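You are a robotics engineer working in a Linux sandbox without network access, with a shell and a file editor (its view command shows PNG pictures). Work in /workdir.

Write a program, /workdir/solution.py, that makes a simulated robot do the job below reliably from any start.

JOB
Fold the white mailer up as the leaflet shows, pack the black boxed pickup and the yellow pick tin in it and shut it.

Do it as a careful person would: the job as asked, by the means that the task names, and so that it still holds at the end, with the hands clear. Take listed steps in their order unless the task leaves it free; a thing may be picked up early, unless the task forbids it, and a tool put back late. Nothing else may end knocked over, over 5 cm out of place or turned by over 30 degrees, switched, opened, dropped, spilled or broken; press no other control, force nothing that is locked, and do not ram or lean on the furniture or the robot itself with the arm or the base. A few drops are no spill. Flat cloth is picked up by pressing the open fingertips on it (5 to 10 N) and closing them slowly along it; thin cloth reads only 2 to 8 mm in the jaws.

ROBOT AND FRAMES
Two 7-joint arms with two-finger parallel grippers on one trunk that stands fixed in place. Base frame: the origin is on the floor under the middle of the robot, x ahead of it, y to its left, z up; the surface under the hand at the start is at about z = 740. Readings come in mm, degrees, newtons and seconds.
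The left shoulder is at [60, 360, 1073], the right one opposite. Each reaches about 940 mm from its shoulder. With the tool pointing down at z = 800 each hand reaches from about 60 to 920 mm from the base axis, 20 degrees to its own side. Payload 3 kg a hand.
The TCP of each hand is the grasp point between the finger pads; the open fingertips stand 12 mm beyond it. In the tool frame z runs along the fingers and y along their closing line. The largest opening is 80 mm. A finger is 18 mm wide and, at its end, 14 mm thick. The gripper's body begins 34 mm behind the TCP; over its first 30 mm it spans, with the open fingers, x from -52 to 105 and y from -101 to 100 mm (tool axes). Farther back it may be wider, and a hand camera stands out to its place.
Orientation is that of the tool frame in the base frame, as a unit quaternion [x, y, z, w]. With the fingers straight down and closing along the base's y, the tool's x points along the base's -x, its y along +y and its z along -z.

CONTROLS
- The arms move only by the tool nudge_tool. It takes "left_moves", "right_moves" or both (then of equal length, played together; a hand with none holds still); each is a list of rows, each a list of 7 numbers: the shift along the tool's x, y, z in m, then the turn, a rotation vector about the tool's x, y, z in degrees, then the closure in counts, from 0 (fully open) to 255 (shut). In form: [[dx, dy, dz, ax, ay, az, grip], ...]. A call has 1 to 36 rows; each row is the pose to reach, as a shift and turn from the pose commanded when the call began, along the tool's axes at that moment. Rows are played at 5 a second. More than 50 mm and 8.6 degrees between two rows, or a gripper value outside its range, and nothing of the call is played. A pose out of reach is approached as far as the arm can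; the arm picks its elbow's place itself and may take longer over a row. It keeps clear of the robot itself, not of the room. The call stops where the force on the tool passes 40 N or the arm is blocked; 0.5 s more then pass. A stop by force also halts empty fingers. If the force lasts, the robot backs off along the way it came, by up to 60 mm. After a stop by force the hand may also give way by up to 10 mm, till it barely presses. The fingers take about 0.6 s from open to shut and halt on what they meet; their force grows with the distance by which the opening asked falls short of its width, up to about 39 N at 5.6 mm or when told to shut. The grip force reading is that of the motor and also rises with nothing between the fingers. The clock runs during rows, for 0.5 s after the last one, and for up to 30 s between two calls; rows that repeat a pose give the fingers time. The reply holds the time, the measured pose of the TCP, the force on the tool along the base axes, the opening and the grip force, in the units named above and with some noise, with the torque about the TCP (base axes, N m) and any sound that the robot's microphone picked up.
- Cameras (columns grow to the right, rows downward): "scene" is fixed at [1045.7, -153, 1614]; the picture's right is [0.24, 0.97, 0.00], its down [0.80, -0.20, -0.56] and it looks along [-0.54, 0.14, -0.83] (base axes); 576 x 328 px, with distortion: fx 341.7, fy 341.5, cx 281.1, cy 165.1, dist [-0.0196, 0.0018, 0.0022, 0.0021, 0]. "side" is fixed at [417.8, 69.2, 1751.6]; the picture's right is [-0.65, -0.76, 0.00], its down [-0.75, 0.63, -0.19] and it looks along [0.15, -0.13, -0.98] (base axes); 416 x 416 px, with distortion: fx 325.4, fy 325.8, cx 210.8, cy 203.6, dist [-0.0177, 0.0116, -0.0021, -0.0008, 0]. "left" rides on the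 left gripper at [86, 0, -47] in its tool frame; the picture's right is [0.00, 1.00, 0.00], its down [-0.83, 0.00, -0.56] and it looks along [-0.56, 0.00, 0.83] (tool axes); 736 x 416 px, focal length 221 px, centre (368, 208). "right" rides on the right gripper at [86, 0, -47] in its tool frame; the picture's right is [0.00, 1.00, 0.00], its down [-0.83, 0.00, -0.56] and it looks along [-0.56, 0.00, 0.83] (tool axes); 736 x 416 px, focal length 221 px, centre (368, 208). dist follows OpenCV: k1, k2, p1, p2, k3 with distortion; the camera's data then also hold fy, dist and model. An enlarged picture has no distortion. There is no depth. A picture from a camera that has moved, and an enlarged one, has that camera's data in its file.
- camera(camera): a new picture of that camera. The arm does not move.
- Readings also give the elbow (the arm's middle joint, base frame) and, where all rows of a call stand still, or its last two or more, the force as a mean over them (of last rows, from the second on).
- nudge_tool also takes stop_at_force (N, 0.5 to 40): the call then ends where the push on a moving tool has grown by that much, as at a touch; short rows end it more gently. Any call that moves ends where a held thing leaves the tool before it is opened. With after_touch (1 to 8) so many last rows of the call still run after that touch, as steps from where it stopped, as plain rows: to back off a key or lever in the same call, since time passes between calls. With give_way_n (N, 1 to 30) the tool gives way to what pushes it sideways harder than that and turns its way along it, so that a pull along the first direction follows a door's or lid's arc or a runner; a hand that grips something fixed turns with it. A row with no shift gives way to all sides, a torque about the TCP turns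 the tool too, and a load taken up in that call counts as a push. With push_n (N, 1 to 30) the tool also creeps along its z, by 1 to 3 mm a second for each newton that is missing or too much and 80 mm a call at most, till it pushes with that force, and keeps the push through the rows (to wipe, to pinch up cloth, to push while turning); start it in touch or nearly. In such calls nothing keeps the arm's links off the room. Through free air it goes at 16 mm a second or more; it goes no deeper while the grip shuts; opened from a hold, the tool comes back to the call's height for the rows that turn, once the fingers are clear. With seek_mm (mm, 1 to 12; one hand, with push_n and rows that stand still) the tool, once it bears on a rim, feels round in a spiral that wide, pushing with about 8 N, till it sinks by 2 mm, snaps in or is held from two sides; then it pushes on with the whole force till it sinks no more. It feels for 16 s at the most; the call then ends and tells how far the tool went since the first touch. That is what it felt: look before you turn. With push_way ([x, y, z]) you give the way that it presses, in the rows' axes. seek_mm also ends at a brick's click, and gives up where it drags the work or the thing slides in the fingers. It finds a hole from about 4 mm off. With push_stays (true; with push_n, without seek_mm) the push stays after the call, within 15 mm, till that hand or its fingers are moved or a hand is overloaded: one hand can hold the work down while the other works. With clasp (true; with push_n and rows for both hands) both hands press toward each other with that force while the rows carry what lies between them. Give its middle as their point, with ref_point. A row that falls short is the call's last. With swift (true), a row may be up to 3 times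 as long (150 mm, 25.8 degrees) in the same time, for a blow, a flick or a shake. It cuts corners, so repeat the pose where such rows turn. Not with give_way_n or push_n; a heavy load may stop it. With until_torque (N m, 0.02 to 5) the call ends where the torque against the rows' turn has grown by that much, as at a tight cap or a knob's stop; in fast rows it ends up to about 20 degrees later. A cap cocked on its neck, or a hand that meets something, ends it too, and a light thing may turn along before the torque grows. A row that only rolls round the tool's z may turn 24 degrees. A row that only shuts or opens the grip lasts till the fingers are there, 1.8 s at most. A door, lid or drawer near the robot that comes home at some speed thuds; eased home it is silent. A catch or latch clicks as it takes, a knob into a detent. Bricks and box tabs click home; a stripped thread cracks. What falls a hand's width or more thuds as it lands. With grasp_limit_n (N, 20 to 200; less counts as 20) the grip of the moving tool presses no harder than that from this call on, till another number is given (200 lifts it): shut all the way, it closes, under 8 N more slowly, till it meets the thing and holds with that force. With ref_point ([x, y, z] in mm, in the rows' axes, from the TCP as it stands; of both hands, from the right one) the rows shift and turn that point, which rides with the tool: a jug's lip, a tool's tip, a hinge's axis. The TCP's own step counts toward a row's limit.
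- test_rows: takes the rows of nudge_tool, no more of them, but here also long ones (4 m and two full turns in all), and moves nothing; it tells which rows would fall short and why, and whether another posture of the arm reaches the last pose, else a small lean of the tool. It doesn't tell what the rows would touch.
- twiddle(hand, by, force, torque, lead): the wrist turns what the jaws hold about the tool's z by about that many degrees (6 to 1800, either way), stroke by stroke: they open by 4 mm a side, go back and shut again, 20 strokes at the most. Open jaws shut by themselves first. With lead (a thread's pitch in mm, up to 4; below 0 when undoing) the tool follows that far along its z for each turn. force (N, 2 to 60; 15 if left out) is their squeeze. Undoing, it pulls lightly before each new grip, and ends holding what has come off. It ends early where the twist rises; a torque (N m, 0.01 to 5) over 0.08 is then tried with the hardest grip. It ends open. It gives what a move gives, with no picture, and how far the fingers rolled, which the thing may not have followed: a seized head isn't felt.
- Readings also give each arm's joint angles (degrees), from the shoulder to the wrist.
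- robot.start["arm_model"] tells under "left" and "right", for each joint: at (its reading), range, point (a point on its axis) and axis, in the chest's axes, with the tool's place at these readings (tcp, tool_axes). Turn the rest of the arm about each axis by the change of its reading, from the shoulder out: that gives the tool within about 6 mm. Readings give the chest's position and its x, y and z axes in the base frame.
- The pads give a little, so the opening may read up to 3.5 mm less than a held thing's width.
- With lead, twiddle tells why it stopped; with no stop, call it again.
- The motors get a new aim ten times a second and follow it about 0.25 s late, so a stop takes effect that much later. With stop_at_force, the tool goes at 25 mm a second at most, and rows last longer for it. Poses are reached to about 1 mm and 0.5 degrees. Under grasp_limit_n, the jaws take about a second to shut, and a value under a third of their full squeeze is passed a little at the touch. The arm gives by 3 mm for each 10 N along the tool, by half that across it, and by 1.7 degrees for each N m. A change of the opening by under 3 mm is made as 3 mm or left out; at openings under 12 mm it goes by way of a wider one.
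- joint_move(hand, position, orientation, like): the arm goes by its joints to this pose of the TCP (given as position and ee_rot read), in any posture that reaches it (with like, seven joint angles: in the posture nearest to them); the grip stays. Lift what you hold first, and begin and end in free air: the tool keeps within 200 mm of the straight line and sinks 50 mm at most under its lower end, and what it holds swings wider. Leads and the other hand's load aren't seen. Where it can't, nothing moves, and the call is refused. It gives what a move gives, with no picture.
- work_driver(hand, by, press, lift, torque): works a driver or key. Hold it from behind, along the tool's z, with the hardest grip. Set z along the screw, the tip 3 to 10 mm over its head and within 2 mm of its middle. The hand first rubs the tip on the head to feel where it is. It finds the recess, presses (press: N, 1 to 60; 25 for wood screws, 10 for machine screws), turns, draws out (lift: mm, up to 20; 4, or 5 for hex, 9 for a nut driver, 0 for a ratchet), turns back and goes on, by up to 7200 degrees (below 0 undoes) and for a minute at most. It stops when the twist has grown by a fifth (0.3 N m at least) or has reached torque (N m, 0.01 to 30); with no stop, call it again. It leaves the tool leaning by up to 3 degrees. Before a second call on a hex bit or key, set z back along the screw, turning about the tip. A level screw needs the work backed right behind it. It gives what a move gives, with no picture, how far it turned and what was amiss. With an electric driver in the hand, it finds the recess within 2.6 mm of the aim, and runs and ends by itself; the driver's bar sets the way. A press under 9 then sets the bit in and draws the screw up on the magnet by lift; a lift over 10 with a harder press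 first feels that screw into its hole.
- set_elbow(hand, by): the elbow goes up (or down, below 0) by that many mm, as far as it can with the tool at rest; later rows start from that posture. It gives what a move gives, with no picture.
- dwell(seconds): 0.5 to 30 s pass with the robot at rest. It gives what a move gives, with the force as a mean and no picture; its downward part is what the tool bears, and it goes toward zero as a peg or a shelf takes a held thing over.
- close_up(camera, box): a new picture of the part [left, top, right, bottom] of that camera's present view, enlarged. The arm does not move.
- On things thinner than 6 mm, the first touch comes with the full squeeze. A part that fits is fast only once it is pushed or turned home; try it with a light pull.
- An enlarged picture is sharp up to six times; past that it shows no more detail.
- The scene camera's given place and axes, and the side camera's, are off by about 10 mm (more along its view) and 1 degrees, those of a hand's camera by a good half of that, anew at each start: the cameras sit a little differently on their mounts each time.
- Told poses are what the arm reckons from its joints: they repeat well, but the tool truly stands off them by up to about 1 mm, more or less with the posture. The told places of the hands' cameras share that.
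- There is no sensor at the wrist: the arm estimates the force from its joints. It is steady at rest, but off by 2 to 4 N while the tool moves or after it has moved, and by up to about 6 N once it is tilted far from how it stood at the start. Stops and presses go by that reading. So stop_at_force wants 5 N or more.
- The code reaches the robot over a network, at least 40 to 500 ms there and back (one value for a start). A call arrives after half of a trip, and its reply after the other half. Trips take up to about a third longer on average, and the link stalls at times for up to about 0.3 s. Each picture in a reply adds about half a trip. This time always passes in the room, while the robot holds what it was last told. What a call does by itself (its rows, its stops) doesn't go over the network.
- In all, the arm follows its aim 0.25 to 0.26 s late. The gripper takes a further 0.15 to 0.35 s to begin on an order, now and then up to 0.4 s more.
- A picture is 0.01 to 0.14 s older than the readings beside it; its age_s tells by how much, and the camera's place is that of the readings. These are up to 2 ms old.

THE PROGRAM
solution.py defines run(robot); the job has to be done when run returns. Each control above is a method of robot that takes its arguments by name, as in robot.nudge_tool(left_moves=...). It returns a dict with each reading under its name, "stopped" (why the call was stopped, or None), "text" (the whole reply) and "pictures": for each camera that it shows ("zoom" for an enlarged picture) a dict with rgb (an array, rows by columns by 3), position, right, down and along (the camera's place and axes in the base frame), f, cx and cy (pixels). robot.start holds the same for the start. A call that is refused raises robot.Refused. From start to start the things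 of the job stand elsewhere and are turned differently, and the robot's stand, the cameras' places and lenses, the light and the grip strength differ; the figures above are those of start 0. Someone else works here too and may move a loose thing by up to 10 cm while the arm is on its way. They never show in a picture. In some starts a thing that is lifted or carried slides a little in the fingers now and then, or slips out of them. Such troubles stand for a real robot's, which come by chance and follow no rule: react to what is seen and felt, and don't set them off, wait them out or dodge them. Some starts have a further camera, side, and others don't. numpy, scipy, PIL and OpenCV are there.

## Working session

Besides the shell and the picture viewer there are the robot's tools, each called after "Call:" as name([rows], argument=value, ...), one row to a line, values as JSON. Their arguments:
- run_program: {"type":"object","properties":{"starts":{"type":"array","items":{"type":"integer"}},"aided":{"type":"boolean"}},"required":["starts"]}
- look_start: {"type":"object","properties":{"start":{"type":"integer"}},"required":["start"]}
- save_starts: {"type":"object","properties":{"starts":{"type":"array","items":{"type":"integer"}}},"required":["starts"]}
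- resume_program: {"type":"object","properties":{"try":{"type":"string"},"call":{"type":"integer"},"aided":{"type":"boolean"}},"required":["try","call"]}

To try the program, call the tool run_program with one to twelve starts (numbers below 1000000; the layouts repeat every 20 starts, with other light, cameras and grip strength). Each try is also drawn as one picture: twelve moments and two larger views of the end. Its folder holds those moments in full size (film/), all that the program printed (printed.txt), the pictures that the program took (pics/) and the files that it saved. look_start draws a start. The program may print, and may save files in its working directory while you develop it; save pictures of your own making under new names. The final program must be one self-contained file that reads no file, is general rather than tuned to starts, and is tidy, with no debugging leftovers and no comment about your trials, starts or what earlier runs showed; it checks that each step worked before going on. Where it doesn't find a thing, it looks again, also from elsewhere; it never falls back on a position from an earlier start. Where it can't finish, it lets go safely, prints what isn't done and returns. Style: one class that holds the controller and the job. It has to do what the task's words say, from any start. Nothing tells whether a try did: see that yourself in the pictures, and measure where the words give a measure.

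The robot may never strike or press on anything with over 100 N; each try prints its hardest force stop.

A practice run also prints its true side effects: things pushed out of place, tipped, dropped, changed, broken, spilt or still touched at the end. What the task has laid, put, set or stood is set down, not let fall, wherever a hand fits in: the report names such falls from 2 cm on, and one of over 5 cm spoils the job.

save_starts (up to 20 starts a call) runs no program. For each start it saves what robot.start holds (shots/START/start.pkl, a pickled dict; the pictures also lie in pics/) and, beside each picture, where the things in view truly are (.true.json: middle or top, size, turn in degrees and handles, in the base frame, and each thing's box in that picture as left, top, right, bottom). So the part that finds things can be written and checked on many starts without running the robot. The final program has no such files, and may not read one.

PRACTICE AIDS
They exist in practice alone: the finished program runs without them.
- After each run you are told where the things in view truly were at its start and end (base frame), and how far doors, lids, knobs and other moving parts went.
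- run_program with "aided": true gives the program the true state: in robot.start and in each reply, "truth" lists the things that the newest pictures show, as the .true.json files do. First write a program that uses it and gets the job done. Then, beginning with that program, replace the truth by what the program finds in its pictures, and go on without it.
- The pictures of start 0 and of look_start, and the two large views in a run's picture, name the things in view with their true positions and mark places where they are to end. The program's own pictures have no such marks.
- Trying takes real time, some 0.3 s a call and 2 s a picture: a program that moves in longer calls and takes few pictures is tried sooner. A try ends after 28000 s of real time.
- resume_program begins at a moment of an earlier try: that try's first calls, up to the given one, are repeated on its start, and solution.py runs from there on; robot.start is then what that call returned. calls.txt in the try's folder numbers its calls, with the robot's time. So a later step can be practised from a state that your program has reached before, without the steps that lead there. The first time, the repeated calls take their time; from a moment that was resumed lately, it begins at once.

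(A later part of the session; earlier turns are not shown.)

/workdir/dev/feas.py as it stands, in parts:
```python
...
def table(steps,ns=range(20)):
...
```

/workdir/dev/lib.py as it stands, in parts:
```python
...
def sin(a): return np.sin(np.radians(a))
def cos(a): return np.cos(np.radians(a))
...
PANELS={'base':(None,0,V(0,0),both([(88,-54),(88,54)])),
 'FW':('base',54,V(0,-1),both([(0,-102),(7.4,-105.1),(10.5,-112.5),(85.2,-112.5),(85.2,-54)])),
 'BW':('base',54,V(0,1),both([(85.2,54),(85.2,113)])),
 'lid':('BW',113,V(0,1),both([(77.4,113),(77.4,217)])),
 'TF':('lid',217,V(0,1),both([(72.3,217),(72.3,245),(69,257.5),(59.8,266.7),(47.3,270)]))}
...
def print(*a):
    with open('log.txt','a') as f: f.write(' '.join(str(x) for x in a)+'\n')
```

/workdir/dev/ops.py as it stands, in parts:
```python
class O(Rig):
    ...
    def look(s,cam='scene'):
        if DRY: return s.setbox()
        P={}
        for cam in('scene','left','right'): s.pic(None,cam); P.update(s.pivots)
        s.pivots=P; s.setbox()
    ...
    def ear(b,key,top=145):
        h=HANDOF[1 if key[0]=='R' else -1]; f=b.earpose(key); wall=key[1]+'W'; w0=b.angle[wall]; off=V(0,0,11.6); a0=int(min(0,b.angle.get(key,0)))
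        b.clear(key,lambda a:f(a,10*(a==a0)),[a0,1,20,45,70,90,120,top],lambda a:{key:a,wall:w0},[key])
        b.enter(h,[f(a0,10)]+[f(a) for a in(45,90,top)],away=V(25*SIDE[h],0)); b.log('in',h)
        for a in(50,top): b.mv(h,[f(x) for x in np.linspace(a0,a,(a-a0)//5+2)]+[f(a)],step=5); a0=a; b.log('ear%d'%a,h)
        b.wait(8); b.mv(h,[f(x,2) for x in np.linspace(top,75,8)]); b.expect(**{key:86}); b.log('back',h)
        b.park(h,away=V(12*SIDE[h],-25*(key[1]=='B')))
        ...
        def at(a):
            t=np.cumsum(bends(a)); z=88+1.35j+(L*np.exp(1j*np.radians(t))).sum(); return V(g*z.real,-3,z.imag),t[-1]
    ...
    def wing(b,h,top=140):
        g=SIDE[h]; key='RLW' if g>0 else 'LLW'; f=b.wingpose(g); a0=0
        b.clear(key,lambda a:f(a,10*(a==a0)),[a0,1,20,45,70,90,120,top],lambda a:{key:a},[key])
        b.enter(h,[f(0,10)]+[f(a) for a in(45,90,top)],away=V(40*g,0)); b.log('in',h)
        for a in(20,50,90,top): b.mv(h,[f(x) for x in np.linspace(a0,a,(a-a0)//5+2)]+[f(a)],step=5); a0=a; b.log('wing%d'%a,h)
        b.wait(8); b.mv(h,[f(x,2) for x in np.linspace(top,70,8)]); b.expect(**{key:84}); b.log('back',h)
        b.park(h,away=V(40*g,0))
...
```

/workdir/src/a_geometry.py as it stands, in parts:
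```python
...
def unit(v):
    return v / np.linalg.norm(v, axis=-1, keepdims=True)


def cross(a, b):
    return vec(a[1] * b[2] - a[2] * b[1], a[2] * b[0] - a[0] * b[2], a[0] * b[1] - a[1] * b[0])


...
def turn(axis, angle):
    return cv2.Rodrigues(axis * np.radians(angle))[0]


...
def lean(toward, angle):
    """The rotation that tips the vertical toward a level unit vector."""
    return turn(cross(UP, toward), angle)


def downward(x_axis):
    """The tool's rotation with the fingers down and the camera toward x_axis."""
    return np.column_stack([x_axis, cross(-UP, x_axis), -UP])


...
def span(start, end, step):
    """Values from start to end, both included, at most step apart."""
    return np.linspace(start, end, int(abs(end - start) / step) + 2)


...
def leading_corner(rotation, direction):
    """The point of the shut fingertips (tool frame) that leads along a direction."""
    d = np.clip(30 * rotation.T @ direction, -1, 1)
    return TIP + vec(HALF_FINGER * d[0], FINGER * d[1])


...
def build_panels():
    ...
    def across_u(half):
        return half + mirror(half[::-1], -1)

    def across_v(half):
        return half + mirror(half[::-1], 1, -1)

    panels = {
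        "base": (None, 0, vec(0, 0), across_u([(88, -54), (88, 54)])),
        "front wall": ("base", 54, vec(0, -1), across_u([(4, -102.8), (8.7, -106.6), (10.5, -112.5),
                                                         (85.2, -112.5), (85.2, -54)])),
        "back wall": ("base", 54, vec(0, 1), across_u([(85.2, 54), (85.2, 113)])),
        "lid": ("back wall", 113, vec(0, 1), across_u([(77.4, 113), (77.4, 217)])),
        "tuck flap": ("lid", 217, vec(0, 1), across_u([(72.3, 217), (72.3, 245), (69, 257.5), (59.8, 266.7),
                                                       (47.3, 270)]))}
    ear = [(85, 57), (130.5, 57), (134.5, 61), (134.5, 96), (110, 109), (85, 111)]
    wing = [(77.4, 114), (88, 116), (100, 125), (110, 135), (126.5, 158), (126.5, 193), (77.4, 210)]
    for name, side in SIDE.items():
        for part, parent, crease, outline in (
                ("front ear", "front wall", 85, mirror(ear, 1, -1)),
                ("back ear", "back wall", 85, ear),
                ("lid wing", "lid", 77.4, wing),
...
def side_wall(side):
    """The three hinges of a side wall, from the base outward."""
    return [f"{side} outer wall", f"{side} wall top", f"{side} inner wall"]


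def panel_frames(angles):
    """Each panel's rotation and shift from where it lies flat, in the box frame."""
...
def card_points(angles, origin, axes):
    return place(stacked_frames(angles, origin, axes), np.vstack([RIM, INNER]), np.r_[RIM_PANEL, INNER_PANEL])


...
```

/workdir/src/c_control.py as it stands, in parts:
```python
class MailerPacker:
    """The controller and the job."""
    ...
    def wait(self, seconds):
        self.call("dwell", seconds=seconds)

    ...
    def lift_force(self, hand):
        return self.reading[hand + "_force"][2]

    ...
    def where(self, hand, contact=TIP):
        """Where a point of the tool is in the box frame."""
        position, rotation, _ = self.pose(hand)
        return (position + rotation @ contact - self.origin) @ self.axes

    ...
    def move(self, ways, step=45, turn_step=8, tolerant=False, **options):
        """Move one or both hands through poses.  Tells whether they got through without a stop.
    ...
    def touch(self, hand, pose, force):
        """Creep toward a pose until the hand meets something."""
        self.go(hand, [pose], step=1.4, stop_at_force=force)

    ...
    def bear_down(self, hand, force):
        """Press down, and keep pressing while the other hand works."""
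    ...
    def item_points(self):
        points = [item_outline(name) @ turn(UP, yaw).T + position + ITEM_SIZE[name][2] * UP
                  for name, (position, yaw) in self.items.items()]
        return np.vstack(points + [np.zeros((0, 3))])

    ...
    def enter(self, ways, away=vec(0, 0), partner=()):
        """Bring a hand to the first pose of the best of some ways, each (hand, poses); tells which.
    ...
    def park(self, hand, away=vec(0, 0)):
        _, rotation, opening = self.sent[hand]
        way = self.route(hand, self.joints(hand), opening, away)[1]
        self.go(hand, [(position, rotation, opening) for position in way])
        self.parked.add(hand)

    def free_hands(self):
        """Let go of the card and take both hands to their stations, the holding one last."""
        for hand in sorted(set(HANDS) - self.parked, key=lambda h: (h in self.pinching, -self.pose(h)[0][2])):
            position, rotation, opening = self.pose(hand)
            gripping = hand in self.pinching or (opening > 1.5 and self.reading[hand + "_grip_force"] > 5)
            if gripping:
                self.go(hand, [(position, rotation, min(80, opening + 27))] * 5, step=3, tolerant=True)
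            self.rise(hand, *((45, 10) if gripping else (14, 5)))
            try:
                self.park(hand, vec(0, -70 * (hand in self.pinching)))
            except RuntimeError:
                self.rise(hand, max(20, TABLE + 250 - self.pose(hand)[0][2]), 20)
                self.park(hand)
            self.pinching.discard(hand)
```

```bash
cd /workdir; cat > src/e_job.py <<'E'
    # ------------------------------------------------------------ holding and sliding the card

    def hold_flat(self, hand, point, x_axis, opening, force, partner):
        """Pin flat card to the table with both fingertips."""
        pose = partial(self.at, rotation=downward(x_axis), opening=opening)
        self.enter([(hand, [pose(point + (CARD + 10) * UP)])], partner=partner)
        self.touch(hand, pose(point + (CARD - 3) * UP), 6)
        self.bear_down(hand, force)

    def hold_flap(self, hand, partner):
        """Pin the flat side flap on the hand's own side."""
        self.hold_flat(hand, vec(188 * SIDE[hand], 0), vec(SIDE[hand], 0), 68, 14.5, [partner])

    def hold_front_wall(self, hand, offset, partner):
        """Pinch the standing front wall upright, `offset` from its middle, and press the box down."""
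        side, lean_out = SIDE[hand], -54 - 40 * cos(self.angles["front wall"])

        def pose(v, w, opening):
            return self.at(vec(offset * side, v, w), downward(vec(side, 0)), opening)

        self.enter([(hand, [pose(lean_out, 75, 36), pose(lean_out, 36, 36)])], partner=[partner])
        self.pinching.add(hand)
        self.go(hand, [pose(lean_out, 36, 36)] + [pose(-55, 36, 36)] * 2, step=10)
        self.go(hand, [pose(-55, 36, 0)] * 6)
        if self.reading[hand + "_width"] > 6:
            raise RuntimeError("the fingers caught more than the front wall")
        self.bear_down(hand, 10)
        self.angles["front wall"] = 89

    def slide_way(self, goal, bend=1):
        """(origin, axes) of the blank on its way to lie square at goal, short of the leaflet."""
        card, way = card_points(self.angles, np.zeros(3), np.eye(3)), []
        for share in np.linspace(0, 1, 7):
            axes = turn(UP, self.yaw + (-90 - self.yaw) * share)
            origin = self.origin + (goal - self.origin) * [share, share ** bend, 0]
            if share:
                origin[0] = min(origin[0], self.far - 6 - (card @ axes[0]).max())
            way.append((origin, axes))
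        return way

    def plan_slide(self, x):
        """The goal at this x, and the bend of the way there, that keep clearest of the items."""
        rim, items = card_points(self.angles, np.zeros(3), np.eye(3))[:len(RIM):2, :2], self.item_points()

        def merit(plan):
            goal, bend = plan
            gaps = [np.linalg.norm(((items - origin) @ axes)[:, None, :2] - rim, axis=2).min(initial=99)
                    for origin, axes in self.slide_way(goal, bend)[1:]]
            return (min(min(gaps) + 30, gaps[-1], 60) - abs(bend - 1)
                    - 0.1 * abs(goal[1] + 20) - 0.02 * abs(goal[1] - self.origin[1]))

        return max(((vec(x, y, TABLE), bend) for y in range(-200, 121, 10) for bend in (1, 0.5, 2)), key=merit)

    def slide(self, goal, bend):
        """Slide the blank with a hand on each side flap."""
        way, paths = self.slide_way(goal, bend), {}
        for hand in HANDS:
            spot = vec(182 * SIDE[hand], 0, CARD) + TIP
            ways = [(hand, [(origin + axes @ spot + 8 * UP * (i == 0), axes @ downward(x_axis), 0)
                            for i, (origin, axes) in enumerate(way)])
                    for x_axis in (vec(SIDE[hand], 0), vec(0, 1), vec(0, -1))]
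            path = ways[self.enter(ways)][1]
            self.touch(hand, (path[0][0] - 11 * UP, *path[0][1:]), 6)
            error = (self.pose(hand)[0][2] - path[1][0][2]) * UP
            paths[hand] = [(position + error, rotation, 0) for position, rotation, _ in path[1:] + path[-1:]]
        self.move(paths, step=6, turn_step=3, push_n=8)
        self.origin, self.yaw = way[-1][0], -90
        self.move({hand: [(p + 14 * UP, r, 0)] * 3 for hand, (p, r, _) in self.sent.items()}, step=5)

    def bring_to(self, x, tolerance):
        goal, bend = self.plan_slide(x)
        self.achieve("the blank is not in a place to work on it", partial(self.slide, goal, bend), [],
                     lambda slack: (abs(self.origin[0] - x) < tolerance * (1 + 2 * slack)
                                    and abs(self.origin[1] - goal[1]) < 12 + 15 * slack
                                    and abs(self.yaw + 90) < 4 + 4 * slack), tries=5)

    # ------------------------------------------------------------ folding

    def curl(self, name, behind, angle, press):
        """Raise the edge of a flat end flap, so that a finger can get behind it later.

        One finger presses just behind the crease, the other closes on the flap's
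        edge, and the hand tips over by `angle`.
        """
        _, crease, out, outline = PANELS[name]
        length = (np.array(outline) @ out[:2]).max() - crease
        snug = length * cos(self.angles[name]) + behind - 13
        wide, tight = snug + 10, snug - 3.8
        dip = -np.degrees(2.3 / snug)
        level = dip + 1.7 * press * snug / 2000

        def tipped(way, point, tip, width, opening=None):
            return self.at(point + FINGER * sin(max(0, -tip)) * UP,
                           lean(-out, tip) @ downward(way * cross(UP, out)), opening or width,
                           TIP - vec(0, way * (width / 2 + FINGER)))

        heel = (crease - behind - 5.5) * out + CARD * UP
        options = [(hand, way) for way in (1, -1) for hand in HANDS]
        hand, way = options[self.enter([(h, [tipped(w, heel + 8 * UP, 0, wide), tipped(w, heel, angle, wide)])
                                        for h, w in options])]
        pose, go = partial(tipped, way), partial(self.go, hand)
        go([pose(heel + 8 * UP, 0, wide)] * 2)
        unloaded = self.lift_force(hand)
        self.touch(hand, pose(heel - 2 * UP, 0, wide), 5)
        heel[2] = self.where(hand, TIP - vec(0, way * (wide / 2 + FINGER)))[2]
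        go([pose(heel - UP, 0.8 * dip, wide)] * 2 + [pose(heel - UP, 0.8 * dip, wide, snug)] * 5, step=2)
        heel += 5 * out
        go([pose(heel - 5 * UP, level, snug)] * 3, step=1.5)
        depth = 5 * np.clip(press / max(self.lift_force(hand) - unloaded, 1), 0.8, 2.2) * UP
        go([pose(heel - depth, level, snug)] * 2 + [pose(heel - depth, level, snug, tight)] * 5, step=1.5)
        heel += 1.9 * out
        ease = 4
        if self.reading[hand + "_grip_force"] >= 7:
            go([pose(heel - depth, 2, tight)], turn_step=1.3)
            go([pose(heel - depth, angle, tight)] * 2, turn_step=2.5)
            self.wait(5)
            ease = 0.45 * angle
            self.angles[name] = 14 + 0.4 * self.angles[name]
        go([pose(heel - 3 * UP, ease, tight)], step=2.5, turn_step=3)
        go([pose(heel + 3 * UP, ease, tight)] + [pose(heel + 3 * UP, ease, tight, tight + 10)] * 4
           + [pose(heel + 22 * UP, ease, tight, tight + 10)], step=4, turn_step=3)
        self.park(hand)

    def curl_end(self, name, behind, first, again):
        """Curl a flap until it stays up; first and again are (angle, press) for flat and for bent card."""
        self.achieve(f"the {name} does not rise from the table",
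                     lambda: self.curl(name, behind, *(first if self.angles[name] < 8 else again)), [name],
                     lambda slack: self.angles[name] > 16.5 - 4.5 * slack, tries=9)

    def tuck_edge(self, hinge, angle, load):
        """The tuck flap's edge and slope when a push on that edge has swung a hinge to this angle.

        The creases in between give as springs under the push and under the card's weight.
        """
        chain = ["front wall", "back wall", "lid", "tuck flap"]
        stiffness, lengths = np.array([11.8, 11.8, 10.8, 10]), np.array([108, 59, 104, 53])
        weights, yields_at = np.array([0.2, 0.066, 0.1, 0.032]), 14.4
        rest, k = np.array([0] + [self.angles[name] for name in chain[1:]], float), chain.index(hinge)
        bends, strain = rest.copy(), angle - rest[k]
        bends[k] = angle
        for _ in range(12):
            slopes = np.cumsum(bends)
            joints = np.r_[0, np.cumsum(lengths * np.exp(1j * np.radians(slopes)))]
            middles = (joints[1:] + joints[:-1]).real / 2
            sag = np.array([weights[i:] @ (middles[i:] - joints[i].real) for i in range(4)]) * np.clip(strain, 0, 1)
            levers = (np.conj(joints[-1] - joints[:-1]) * np.exp(1j * np.radians(max(165, slopes[-1] + 75)))).imag
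            moments = levers / levers[k] * (stiffness[k] * min(strain, yields_at) * load + sag[k]) - sag
            bends[k + 1:] = (bends + rest + np.clip(moments / stiffness, -9, 14))[k + 1:] / 2
        return vec(0, joints[-1].real - 54, joints[-1].imag + CARD / 2), slopes[-1]

    def swing_pose(self, hinge, u, angle, load=1, out=0):
        """Shut fingers behind the tuck flap's edge, which swings the blank about the front or back crease."""
        back = hinge == "back wall"
        rotation = downward(vec(0, -1))
        overlap = self.tuck_edge(hinge, self.angles[hinge] * back, 1)[0][2] - 1.8
        edge, slope = self.tuck_edge(hinge, angle, load)
        overlap = interp(slope, [70, 100], [min(overlap, 25), 22])
        push = interp(edge[2], [25, 80, 130], [2.5, 0.5, -0.5] if back else [2.5, 2, 2])
        point = edge + vec(u, out - push) - overlap * (UP if slope < 90 else vec(0, cos(slope), sin(slope)))
        return self.at(point, rotation, 0, leading_corner(rotation, vec(0, -1)))

    def swing(self, hand, pose, start, end, **options):
        """Follow a swing, slowly while the card leaves the table."""
        angles = [start]
        while angles[-1] != end:
            step = interp(angles[-1], [0, 15, 25], [0.35, 0.8, 2.5])
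            angles.append(np.clip(end, angles[-1] - step, angles[-1] + step))
        self.go(hand, [pose(angle, **options) for angle in angles[1:] + [end] * 2])

    def crease_front_wall(self):
        """Start the front wall's fold: pin the wall and swing the rest of the blank up."""
        pose = partial(self.swing_pose, "front wall", 30)
        way = [pose(0, out=8)] + [pose(angle) for angle in (15, 30, 45)]
        self.hold_flat("left", vec(-35, -72), vec(0, -1), 50, 13, [way])
        self.enter([("right", way)])
        self.go("right", [pose(0)] * 3, step=2)
        self.swing("right", pose, 0, 48)
        self.wait(6)
        self.swing("right", pose, 48, 16, load=0, out=4)
        self.go("right", [pose(14, load=0, out=20)], step=8)
        self.angles["front wall"] = 20
        self.park("right")

    def fold_back_wall(self):
        """Swing the back wall over by the tuck flap, then press it far past upright by the lid's root."""
        pose, start = partial(self.swing_pose, "back wall", -30), self.angles["back wall"]
        rotation, set_in = downward(vec(0, -1)), self.angles["lid"]

        def on_lid(wall, distance, lid):
            frame, shift = panel_frames({"back wall": wall, "lid": lid + set_in})["lid"]
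            return self.at(frame @ vec(-30, 113 + distance) + shift, rotation, 0, leading_corner(rotation, vec(0, -1)))

        way = [pose(start, out=8)] + [pose(angle) for angle in np.linspace(start, 140, 5)[1:]]
        self.hold_flap("left", way)
        self.enter([("right", way)])
        self.go("right", [pose(start)] * 3, step=2)
        self.swing("right", pose, start, 138)
        self.go("right", [on_lid(135, 104, 13), on_lid(133, 70, 11), on_lid(135, 13, 5)], step=8)
        self.go("right", [on_lid(142, 13, 6.8)] * 2 + [on_lid(146.5, 13, 7.9)] * 2, step=2)
        self.wait(12)
        self.go("right", [on_lid(135, 13, 5), on_lid(133, 70, 11), on_lid(130, 104, 13)], step=8)
        self.swing("right", pose, 130, 75, load=0, out=3)
        self.angles.update({"back wall": 86, "lid": max(set_in, 4)})
        self.park("right", vec(0, 10, 30))

    def front_wall_pose(self, angle, out=0):
        """Shut fingers against the outside of the front wall."""
        overlap = interp(angle, [12, 30, 70, 110, 165], [11, 12, 9, 11, 12])
        tilt = interp(angle, [12, 25, 45, 90, 130], [0, 12, 15, 5, 18])
        frame, shift = panel_frames({"front wall": angle})["front wall"]
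        along, rotation = -frame[:, 1], lean(vec(0, -1), tilt) @ downward(vec(1, 0))
        rise, share = -rotation[:, 2], interp(angle, [15, 60], [0, 1])
        point = frame @ vec(-62, -112.5) + shift - overlap * (rise if angle < 90 - tilt else along)
        point += (out - 2) * unit((1 - share) * along - share * frame[:, 2])
        point += rise * max(0, 2.2 + 2 * FINGER * sin(tilt) - point[2])
        return self.at(point, rotation, 0, leading_corner(downward(vec(1, 0)), vec(0, 1)))

    def fold_front_wall(self):
        pose, start = self.front_wall_pose, self.angles["front wall"]
        way = [pose(start, 7), pose(max(start, 90)), pose(140)]
        self.hold_flap("left", way)
        self.enter([("right", way)])
        self.go("right", [pose(start)] * 2, step=2)
        angles = np.r_[span(start, max(start, 48), 4)[1:], span(max(start, 48), 152, 8), 152, 152]
        self.go("right", [pose(angle) for angle in angles])
        self.wait(12)
        self.go("right", [pose(angle) for angle in span(152, 72, 8)])
        self.angles["front wall"] = 87
        self.park("right", vec(0, -10))

    def ear_pose(self, hand, wall, angle, out=0):
        """The inner of the open fingers against the outside of an ear."""
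        side, name, stands = SIDE[hand], f"{hand} {wall} ear", self.angles[f"{wall} wall"]
        if wall == "back":
            frame, shift = panel_frames({"back wall": interp(angle, [0, 30], [stands, 85]), name: angle})[name]
            opening, heading = interp(angle, [0, 40], [80, 50]), interp(angle, [5, 85], [0, 90])
            x_axis = vec(side * cos(heading), -sin(heading))
            rotation = lean(x_axis, interp(angle, [0, 25, 70, 130], [25, 22, 15, 22])) @ downward(x_axis)
            contact = vec(0, np.sign(rotation[:, 1] @ vec(side, 1)) * (opening + FINGER) / 2)
            out += np.abs(frame[:, 2] @ rotation) @ vec(HALF_FINGER, FINGER / 2)
            spot = vec(interp(angle, [0, 10, 85, 145], [128, 128, 119, 123]), interp(angle, [0, 25], [82, 85]))
        else:
            frame, shift = panel_frames({"front wall": stands, name: angle})[name]
            opening, rotation = interp(angle, [40, 120], [20, 44]), downward(vec(0, -1))
            contact = vec(HALF_FINGER * (1 if angle > 90 else -1), -side * rotation[0, 1] * (opening / 2 + FINGER))
            out -= FINGER * sin(min(angle, 0))
            spot = vec(interp(angle, [10, 80, 90, 145], [125, 127, 129, 135]) - 2 * HALF_FINGER * (angle > 90), -82)
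        return self.at(frame @ (spot * [side, 1, 0]) + shift - out * frame[:, 2], rotation, opening, TIP + contact)

    def fold_ear(self, hand, wall):
        name, pose = f"{hand} {wall} ear", partial(self.ear_pose, hand, wall)
        start = self.angles[name] if self.angles[name] > 15 else min(0, self.angles[name])

        def way():
            return [pose(start, 10)] + [pose(angle) for angle in np.linspace(start, 145, 4)[1:]]

        if wall == "back":
            self.hold_flap(OTHER[hand], way())
        else:
            self.hold_front_wall(OTHER[hand], 68, way())
        self.enter([(hand, way())], vec(25 * SIDE[hand], 0))
        self.go(hand, [pose(angle) for angle in [*span(start, 145, 5), 145]], step=5)
        self.wait(8)
        self.go(hand, [pose(angle, 2) for angle in span(145, 75, 11)])
        self.angles[name] = 86
        self.park(hand, vec(12 * SIDE[hand], -25 * (wall == "back")))

    def roll_pose(self, hand, angle, out=0):
        """The inner finger on the end of a side flap that rolls up and over; 255 is the finished wall."""
        side, rotation = SIDE[hand], downward(vec(0, -1))
        first, *rest = [self.angles[name] for name in side_wall(hand)]

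        def edge_at(a):
            strained = rest + np.array([8, 7]) * np.clip((a - first) / 14, 0, 1)
            slopes = np.cumsum([min(a, 90), *(strained + (90 - strained) * max(a - 90, 0) / 165)])
            return vec(88 + [59.3, 7, 56.4] @ cos(slopes), -3, CARD / 2 + [59.3, 7, 56.4] @ sin(slopes)), slopes[-1]

        edge, slope = edge_at(angle)
        overlap = interp(slope, [60, 100, 180, 250], [min(edge_at(first)[0][2] - 1.8, 24), 20, 24, 14])
        point = edge - overlap * (UP if slope < 90 else vec(cos(slope), 0, sin(slope)))
        point += vec(sin(slope), 0, -cos(slope)) * (interp(slope, [60, 90], [0, CARD / 2]) + out * (slope >= 90))
        point[0] += (out - interp(edge[2], [45, 80], [2.3, 0])) * (slope < 90)
        point[0] += FINGER / 2 * interp(slope, [170, 190], [1, -1])
        opening = interp(slope, [47, 147], [12, 80])
        contact = TIP + vec(0, -side * rotation[0, 1] * (opening + FINGER) / 2)
        return self.at(point * [side, 1, 1], rotation, opening, contact), slope

    def over_wall(self, hand, u, w, opening, v=-3):
        return self.at(vec(u * SIDE[hand], v, w), downward(vec(0, -1)), opening)

    def roll_wall(self, hand):
        """Roll a side flap up over the ears and down inside, and latch its tabs."""
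        first, over = self.angles[f"{hand} outer wall"], partial(self.over_wall, hand)
        away = vec(60 * SIDE[hand], 0)
        if self.wall_stands(hand):
            way = [over(84, 75, 30), over(84, 23, 30)]
            self.hold_front_wall(OTHER[hand], 68, way)
            self.enter([(hand, way)], away)
            self.go(hand, [over(84, 23, 30), over(84, 23, 20)], step=8)
        else:
            angles = np.r_[span(first, first + 14, 1)[1:], span(first + 14, 255, 3)[1:]]
            stroke = [pose for pose, slope in (self.roll_pose(hand, angle) for angle in angles) if slope < 229]
            start, slope = self.roll_pose(hand, first)
            way = [self.roll_pose(hand, first, 8 if slope < 90 else 14)[0], *stroke[25::20], over(85, 23, 20)]
            self.hold_front_wall(OTHER[hand], 68, way)
            if slope < 60:
                # On its way the hand's body presses the lid forward, which stands the back wall upright.
                self.enter([(hand, [over(178, 75, 12, 125)] + way)], away)
                self.go(hand, [over(178, 75, 12, v) for v in (72, 72, 95)], step=6)
                self.go(hand, [over(245, 75, 12, 95), over(245, 75, 12), way[0]])
            else:
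                self.enter([(hand, way)], vec(0, 0, 25))
            self.tabs[hand] = 0
            self.go(hand, [start] * 3, step=2)
            self.go(hand, stroke + stroke[-1:])
            middle = abs(self.where(hand)[0])
            self.go(hand, [over(interp(opening, [40, 80], [85, middle]), w, opening)
                           for opening, w in [(70, 32), (56, 27), (44, 24), (32, 23)] + [(20, 23)] * 3])
        self.latch_wall(hand)
        self.angles.update(dict.fromkeys(side_wall(hand), 90))
        self.park(hand)

    def latch_wall(self, hand):
        """With the jaws astride the wall, pinch the tabs over their slots and press them home with the palm."""
        over, middle = partial(self.over_wall, hand), 85
        self.clicks = self.tabs[hand]

        def work(*stages):
            top = self.where(hand)[2]
            rows = [over(middle, top - force / 2.5, opening) for opening, force, count in stages for _ in range(count)]
            self.go(hand, rows, step=1.5, tolerant=True)
            self.tabs[hand] = self.clicks
            return self.clicks >= 2

        work((8.5, 4, 6))
        middle = np.clip(abs(self.where(hand)[0]), 81, 89)
        work((8.5, 3, 1), (21, 3, 4), (21, 22, 1))
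        for force in (22, 25, 28, 31):
            if (work((21, force, 3)) or work((21, 9, 2), (8.5, 9, 6)) or work((8.5, force, 3))
                    or work((8.5, 7, 2), (22, 7, 4))):
                break
        work((self.sent[hand][2], 7, 2), (22, 7, 4))
        work((22, 25, 3))
        self.go(hand, [over(middle, 20, 22), over(middle, 80, 22)], step=10)

    def wall_stands(self, hand):
        angles = [self.angles[name] for name in side_wall(hand)]
        return angles[0] > 80 and sum(angles) > 255

    def wing_pose(self, hand, angle, out=0):
        """Shut fingers, reaching in from the side, against the outside of a lid wing."""
        side, name = SIDE[hand], f"{hand} lid wing"
        rotation = lean(vec(side, 0), 70) @ downward(vec(side, 0))
        lid = self.angles["lid"] + interp(angle, [0, 15, 60, 120], [0, 7, 4, -5])
        frame, shift = panel_frames({"back wall": 89, "lid": lid, name: angle})[name]
        out += np.abs(frame[:, 2] @ rotation) @ vec(HALF_FINGER, FINGER)
        spot = vec(side * interp(angle, [60, 140], [115.4, 121.4]), 168)
        return self.at(frame @ spot + shift - out * frame[:, 2], rotation, 0)

    def fold_wing(self, hand):
        name, pose, away = f"{hand} lid wing", partial(self.wing_pose, hand), vec(40 * SIDE[hand], 0)
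        start = self.angles[name] if self.angles[name] > 15 else 0
        way = [pose(start, 10)] + [pose(angle) for angle in np.linspace(start, 142, 4)[1:]]
        self.hold_front_wall(OTHER[hand], 30, way)
        self.enter([(hand, way)], away)
        self.go(hand, [pose(angle) for angle in [*span(start, 142, 5), 142]], step=5)
        self.wait(8)
        self.go(hand, [pose(angle, 2) for angle in span(142, 70, 11)])
        self.angles[name] = 85
        self.park(hand, away)

    # ------------------------------------------------------------ packing and shutting

    def grasp_way(self, name, yaw, place):
        """Poses over the item, on it, lifted, over its place in the box and in the box."""
        _, width, height = ITEM_SIZE[name]
        rotation, shift = lean(vec(0, -1), 8) @ downward(vec(0, -1)), vec(0, -8 * (name == PICKUP))
        axes, position = turn(UP, yaw), self.items[name][0]
        return ([(position + axes @ (shift + w * UP - rotation @ TIP), axes @ rotation, opening)
                 for w, opening in ((70, width + 26), (height - 9, width + 26), (90, 0))]
                + [self.at(place + shift + w * UP, rotation, 0) for w in (85, 21.5)])

    def pack(self, name, place):
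        """Take an item by its upper half and lower it into the box as far as the hand fits."""
        if name not in self.items:
            raise RuntimeError(f"the {name} is not to be seen")
        position, yaw = self.items.pop(name)
        hand = "left" if position[1] > self.origin[1] else "right"
        yaws = [yaw - 90, yaw + 90] if name == PICKUP else [-90, -135, -45, -180, 0]
        self.items[name] = position, yaw
        ways = [(hand, self.grasp_way(name, option, place)) for option in yaws]
        del self.items[name]
        chosen = self.enter(ways)
        self.go(hand, ways[chosen][1][1:2] * 2, step=10)

    def shut_pose(self, way, point, tilt, opening, finger):
        """The front (finger 1) or the rear (-1) fingertip on a point, with the hand leaning toward the robot."""
        rotation = downward(vec(way, 0))
        contact = TIP + vec(0, -finger * rotation[1, 1] * opening / 2)
        return self.at(point, lean(vec(0, -1), tilt) @ rotation, opening, contact)

    def lid_spots(self, lid, tuck, distance):
        """The points on the outside of the lid and of the tuck flap at a distance from their crease."""
        frames = panel_frames({"back wall": 90, "lid": lid, "tuck flap": tuck})
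        return [frames[name][0] @ vec(0, v) + frames[name][1]
                for name, v in (("lid", 217 - distance), ("tuck flap", 217 + distance))]

    def shut(self):
        """Fold the tuck flap, hold it to the lid in a wedge, and swing the wedge in behind the front wall."""
        lid, tuck = self.angles["lid"] + self.angles["back wall"] - 90, self.angles["tuck flap"]
        pinched = min(lid + 16, 56)

        def fold(way, stage, up=0):
            edge = self.lid_spots(lid + interp(stage, [0, 0.25], [0, 6]), tuck + stage * (104 - lid - tuck), 53)[1]
            return self.shut_pose(way, edge + vec(0, 7, up - interp(stage, [0.8, 1], [0, 2.5])), 0, 70, 1)

        def wedge(lid_angle, tuck_angle):
            rear, front = self.lid_spots(lid_angle, tuck_angle, 30)
            _, dv, dw = rear - front
            return rear, front, np.degrees(np.arctan2(dw, dv)), np.hypot(dv, dw)

        def close(way, stage, up=0):
            lid_angle = interp(stage, [0, 1, 2, 3, 4, 5, 6], [lid, pinched - 10, pinched - 6, pinched, 66, 69, 90])
            tuck_angle = interp(stage, [0, 1, 2, 3], [max(tuck, 55), 90, 110, 134])
            rear, front, tilt, opening = wedge(lid_angle, tuck_angle)
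            if stage < 3:
                _, _, tilt, opening = wedge(pinched, 134)
                return self.shut_pose(way, front + (up + 14 * max(0, cos(lid_angle + tuck_angle - 12))) * UP,
                                      interp(stage, [0, 3], [-12, tilt]),
                                      interp(stage, [0, 1, 2, 3], [60, 52, 37, opening]), 1)
            stages = [4, 4.5, 5, 6]
            return self.shut_pose(way, rear + up * UP, interp(stage, stages, [tilt, 24, 12, 4]),
                                  interp(stage, stages, [opening, 36, 52, 58]), -1)

        unfolded, options = tuck < 50, [(hand, way) for way in (1, -1) for hand in HANDS]
        ways = [(h, ([fold(w, 0, 8), fold(w, 1)] if unfolded else [close(w, 0, 15)]) + [close(w, s) for s in (3, 4, 6)])
                for h, w in options]
        hand, way = options[self.enter(ways, vec(0, 0, 10))]
        if unfolded:
            self.go(hand, [fold(way, stage) for stage in [*span(0, 1, 0.043), 1, 1]], step=4)
            self.wait(5)
            self.go(hand, [fold(way, stage, 5) for stage in span(1, 0.3, 0.08)] + [close(way, 0, 15)])
        for start, end, step in ((0, 3, 0.085), (3, 3.8, 0.043), (3.8, 4, 0.043), (4, 5, 0.085), (5, 6, 0.085)):
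            self.go(hand, [close(way, stage) for stage in [*span(start, end, step), end]], step=4)
            if end < 6 and self.lift_force(hand) > 18:
                self.go(hand, [close(way, stage) for stage in span(end, 3, 0.07)] + [close(way, 0, 30)], step=4)
                raise RuntimeError("the lid met something")
        self.go(hand, [close(way, 6, -3)] * 2, step=1.5)
        self.wait(8)
        self.go(hand, [close(way, 6, 10), close(way, 6, 70)], step=4)
        self.angles.update({"lid": 90, "tuck flap": 90})
        self.park(hand, vec(0, 0, 30))

    # ------------------------------------------------------------ the job

    def achieve(self, failure, work, hinges, done, tries=4):
        """Repeat a piece of work until the pictures show its result.

        done(slack) judges the result; slack grows from 0 to 1 as the tries run out.
        """
        for attempt in range(tries):
            if done(max(0, attempt - 1) / (tries - 1)):
                return
            try:
                work()
            except RuntimeError as error:
                print(f"Interrupted: {error}")
            self.free_hands()
            self.look(hinges)
        if not done(1):
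            raise RuntimeError(failure)

    def fold(self, name, work, least, hinges=()):
        self.achieve(f"the {name} is not folded", work, [name, *hinges],
                     lambda slack: self.angles[name] > least * (1 - 0.1 * slack))

    def fold_and_pack(self):
        self.survey()
        self.bring_to(max(self.far - 323, self.near + 72), 5)
        self.curl_end("tuck flap", 12, (26, 21), (28, 17))
        for hand in HANDS:
            self.curl_end(f"{hand} inner wall", 4.5, (31, 19), (28, 17))
        self.fold("front wall", self.crease_front_wall, 13)
        self.fold("back wall", self.fold_back_wall, 78, ["lid", "tuck flap"])
        self.find_items()
        self.bring_to(min(max(465, self.near + 60), self.far - 175), 12)
        self.fold("front wall", self.fold_front_wall, 80)
        for hand in ("right", "left"):
            for wall in ("back", "front"):
                self.fold(f"{hand} {wall} ear", partial(self.fold_ear, hand, wall), 75)
        for hand in HANDS:
            self.achieve(f"the {hand} side wall is not latched", partial(self.roll_wall, hand), side_wall(hand),
                         lambda slack: self.wall_stands(hand) and (self.tabs[hand] >= 2 or slack == 1))
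        self.pack_all()
        for hand in HANDS:
            self.fold(f"{hand} lid wing", partial(self.fold_wing, hand), 78)
        self.achieve("the lid is not shut", self.shut, ["lid", "tuck flap"], lambda slack: self.angles["lid"] > 84)

    def run(self):
        try:
            self.fold_and_pack()
        except RuntimeError as error:
            print(f"Not done: {error}.")
            try:
                self.free_hands()
            except RuntimeError as further:
                print(f"The hands are not clear: {further}.")


def run(robot):
    MailerPacker(robot).run()
E
```

```text
(no output)
```

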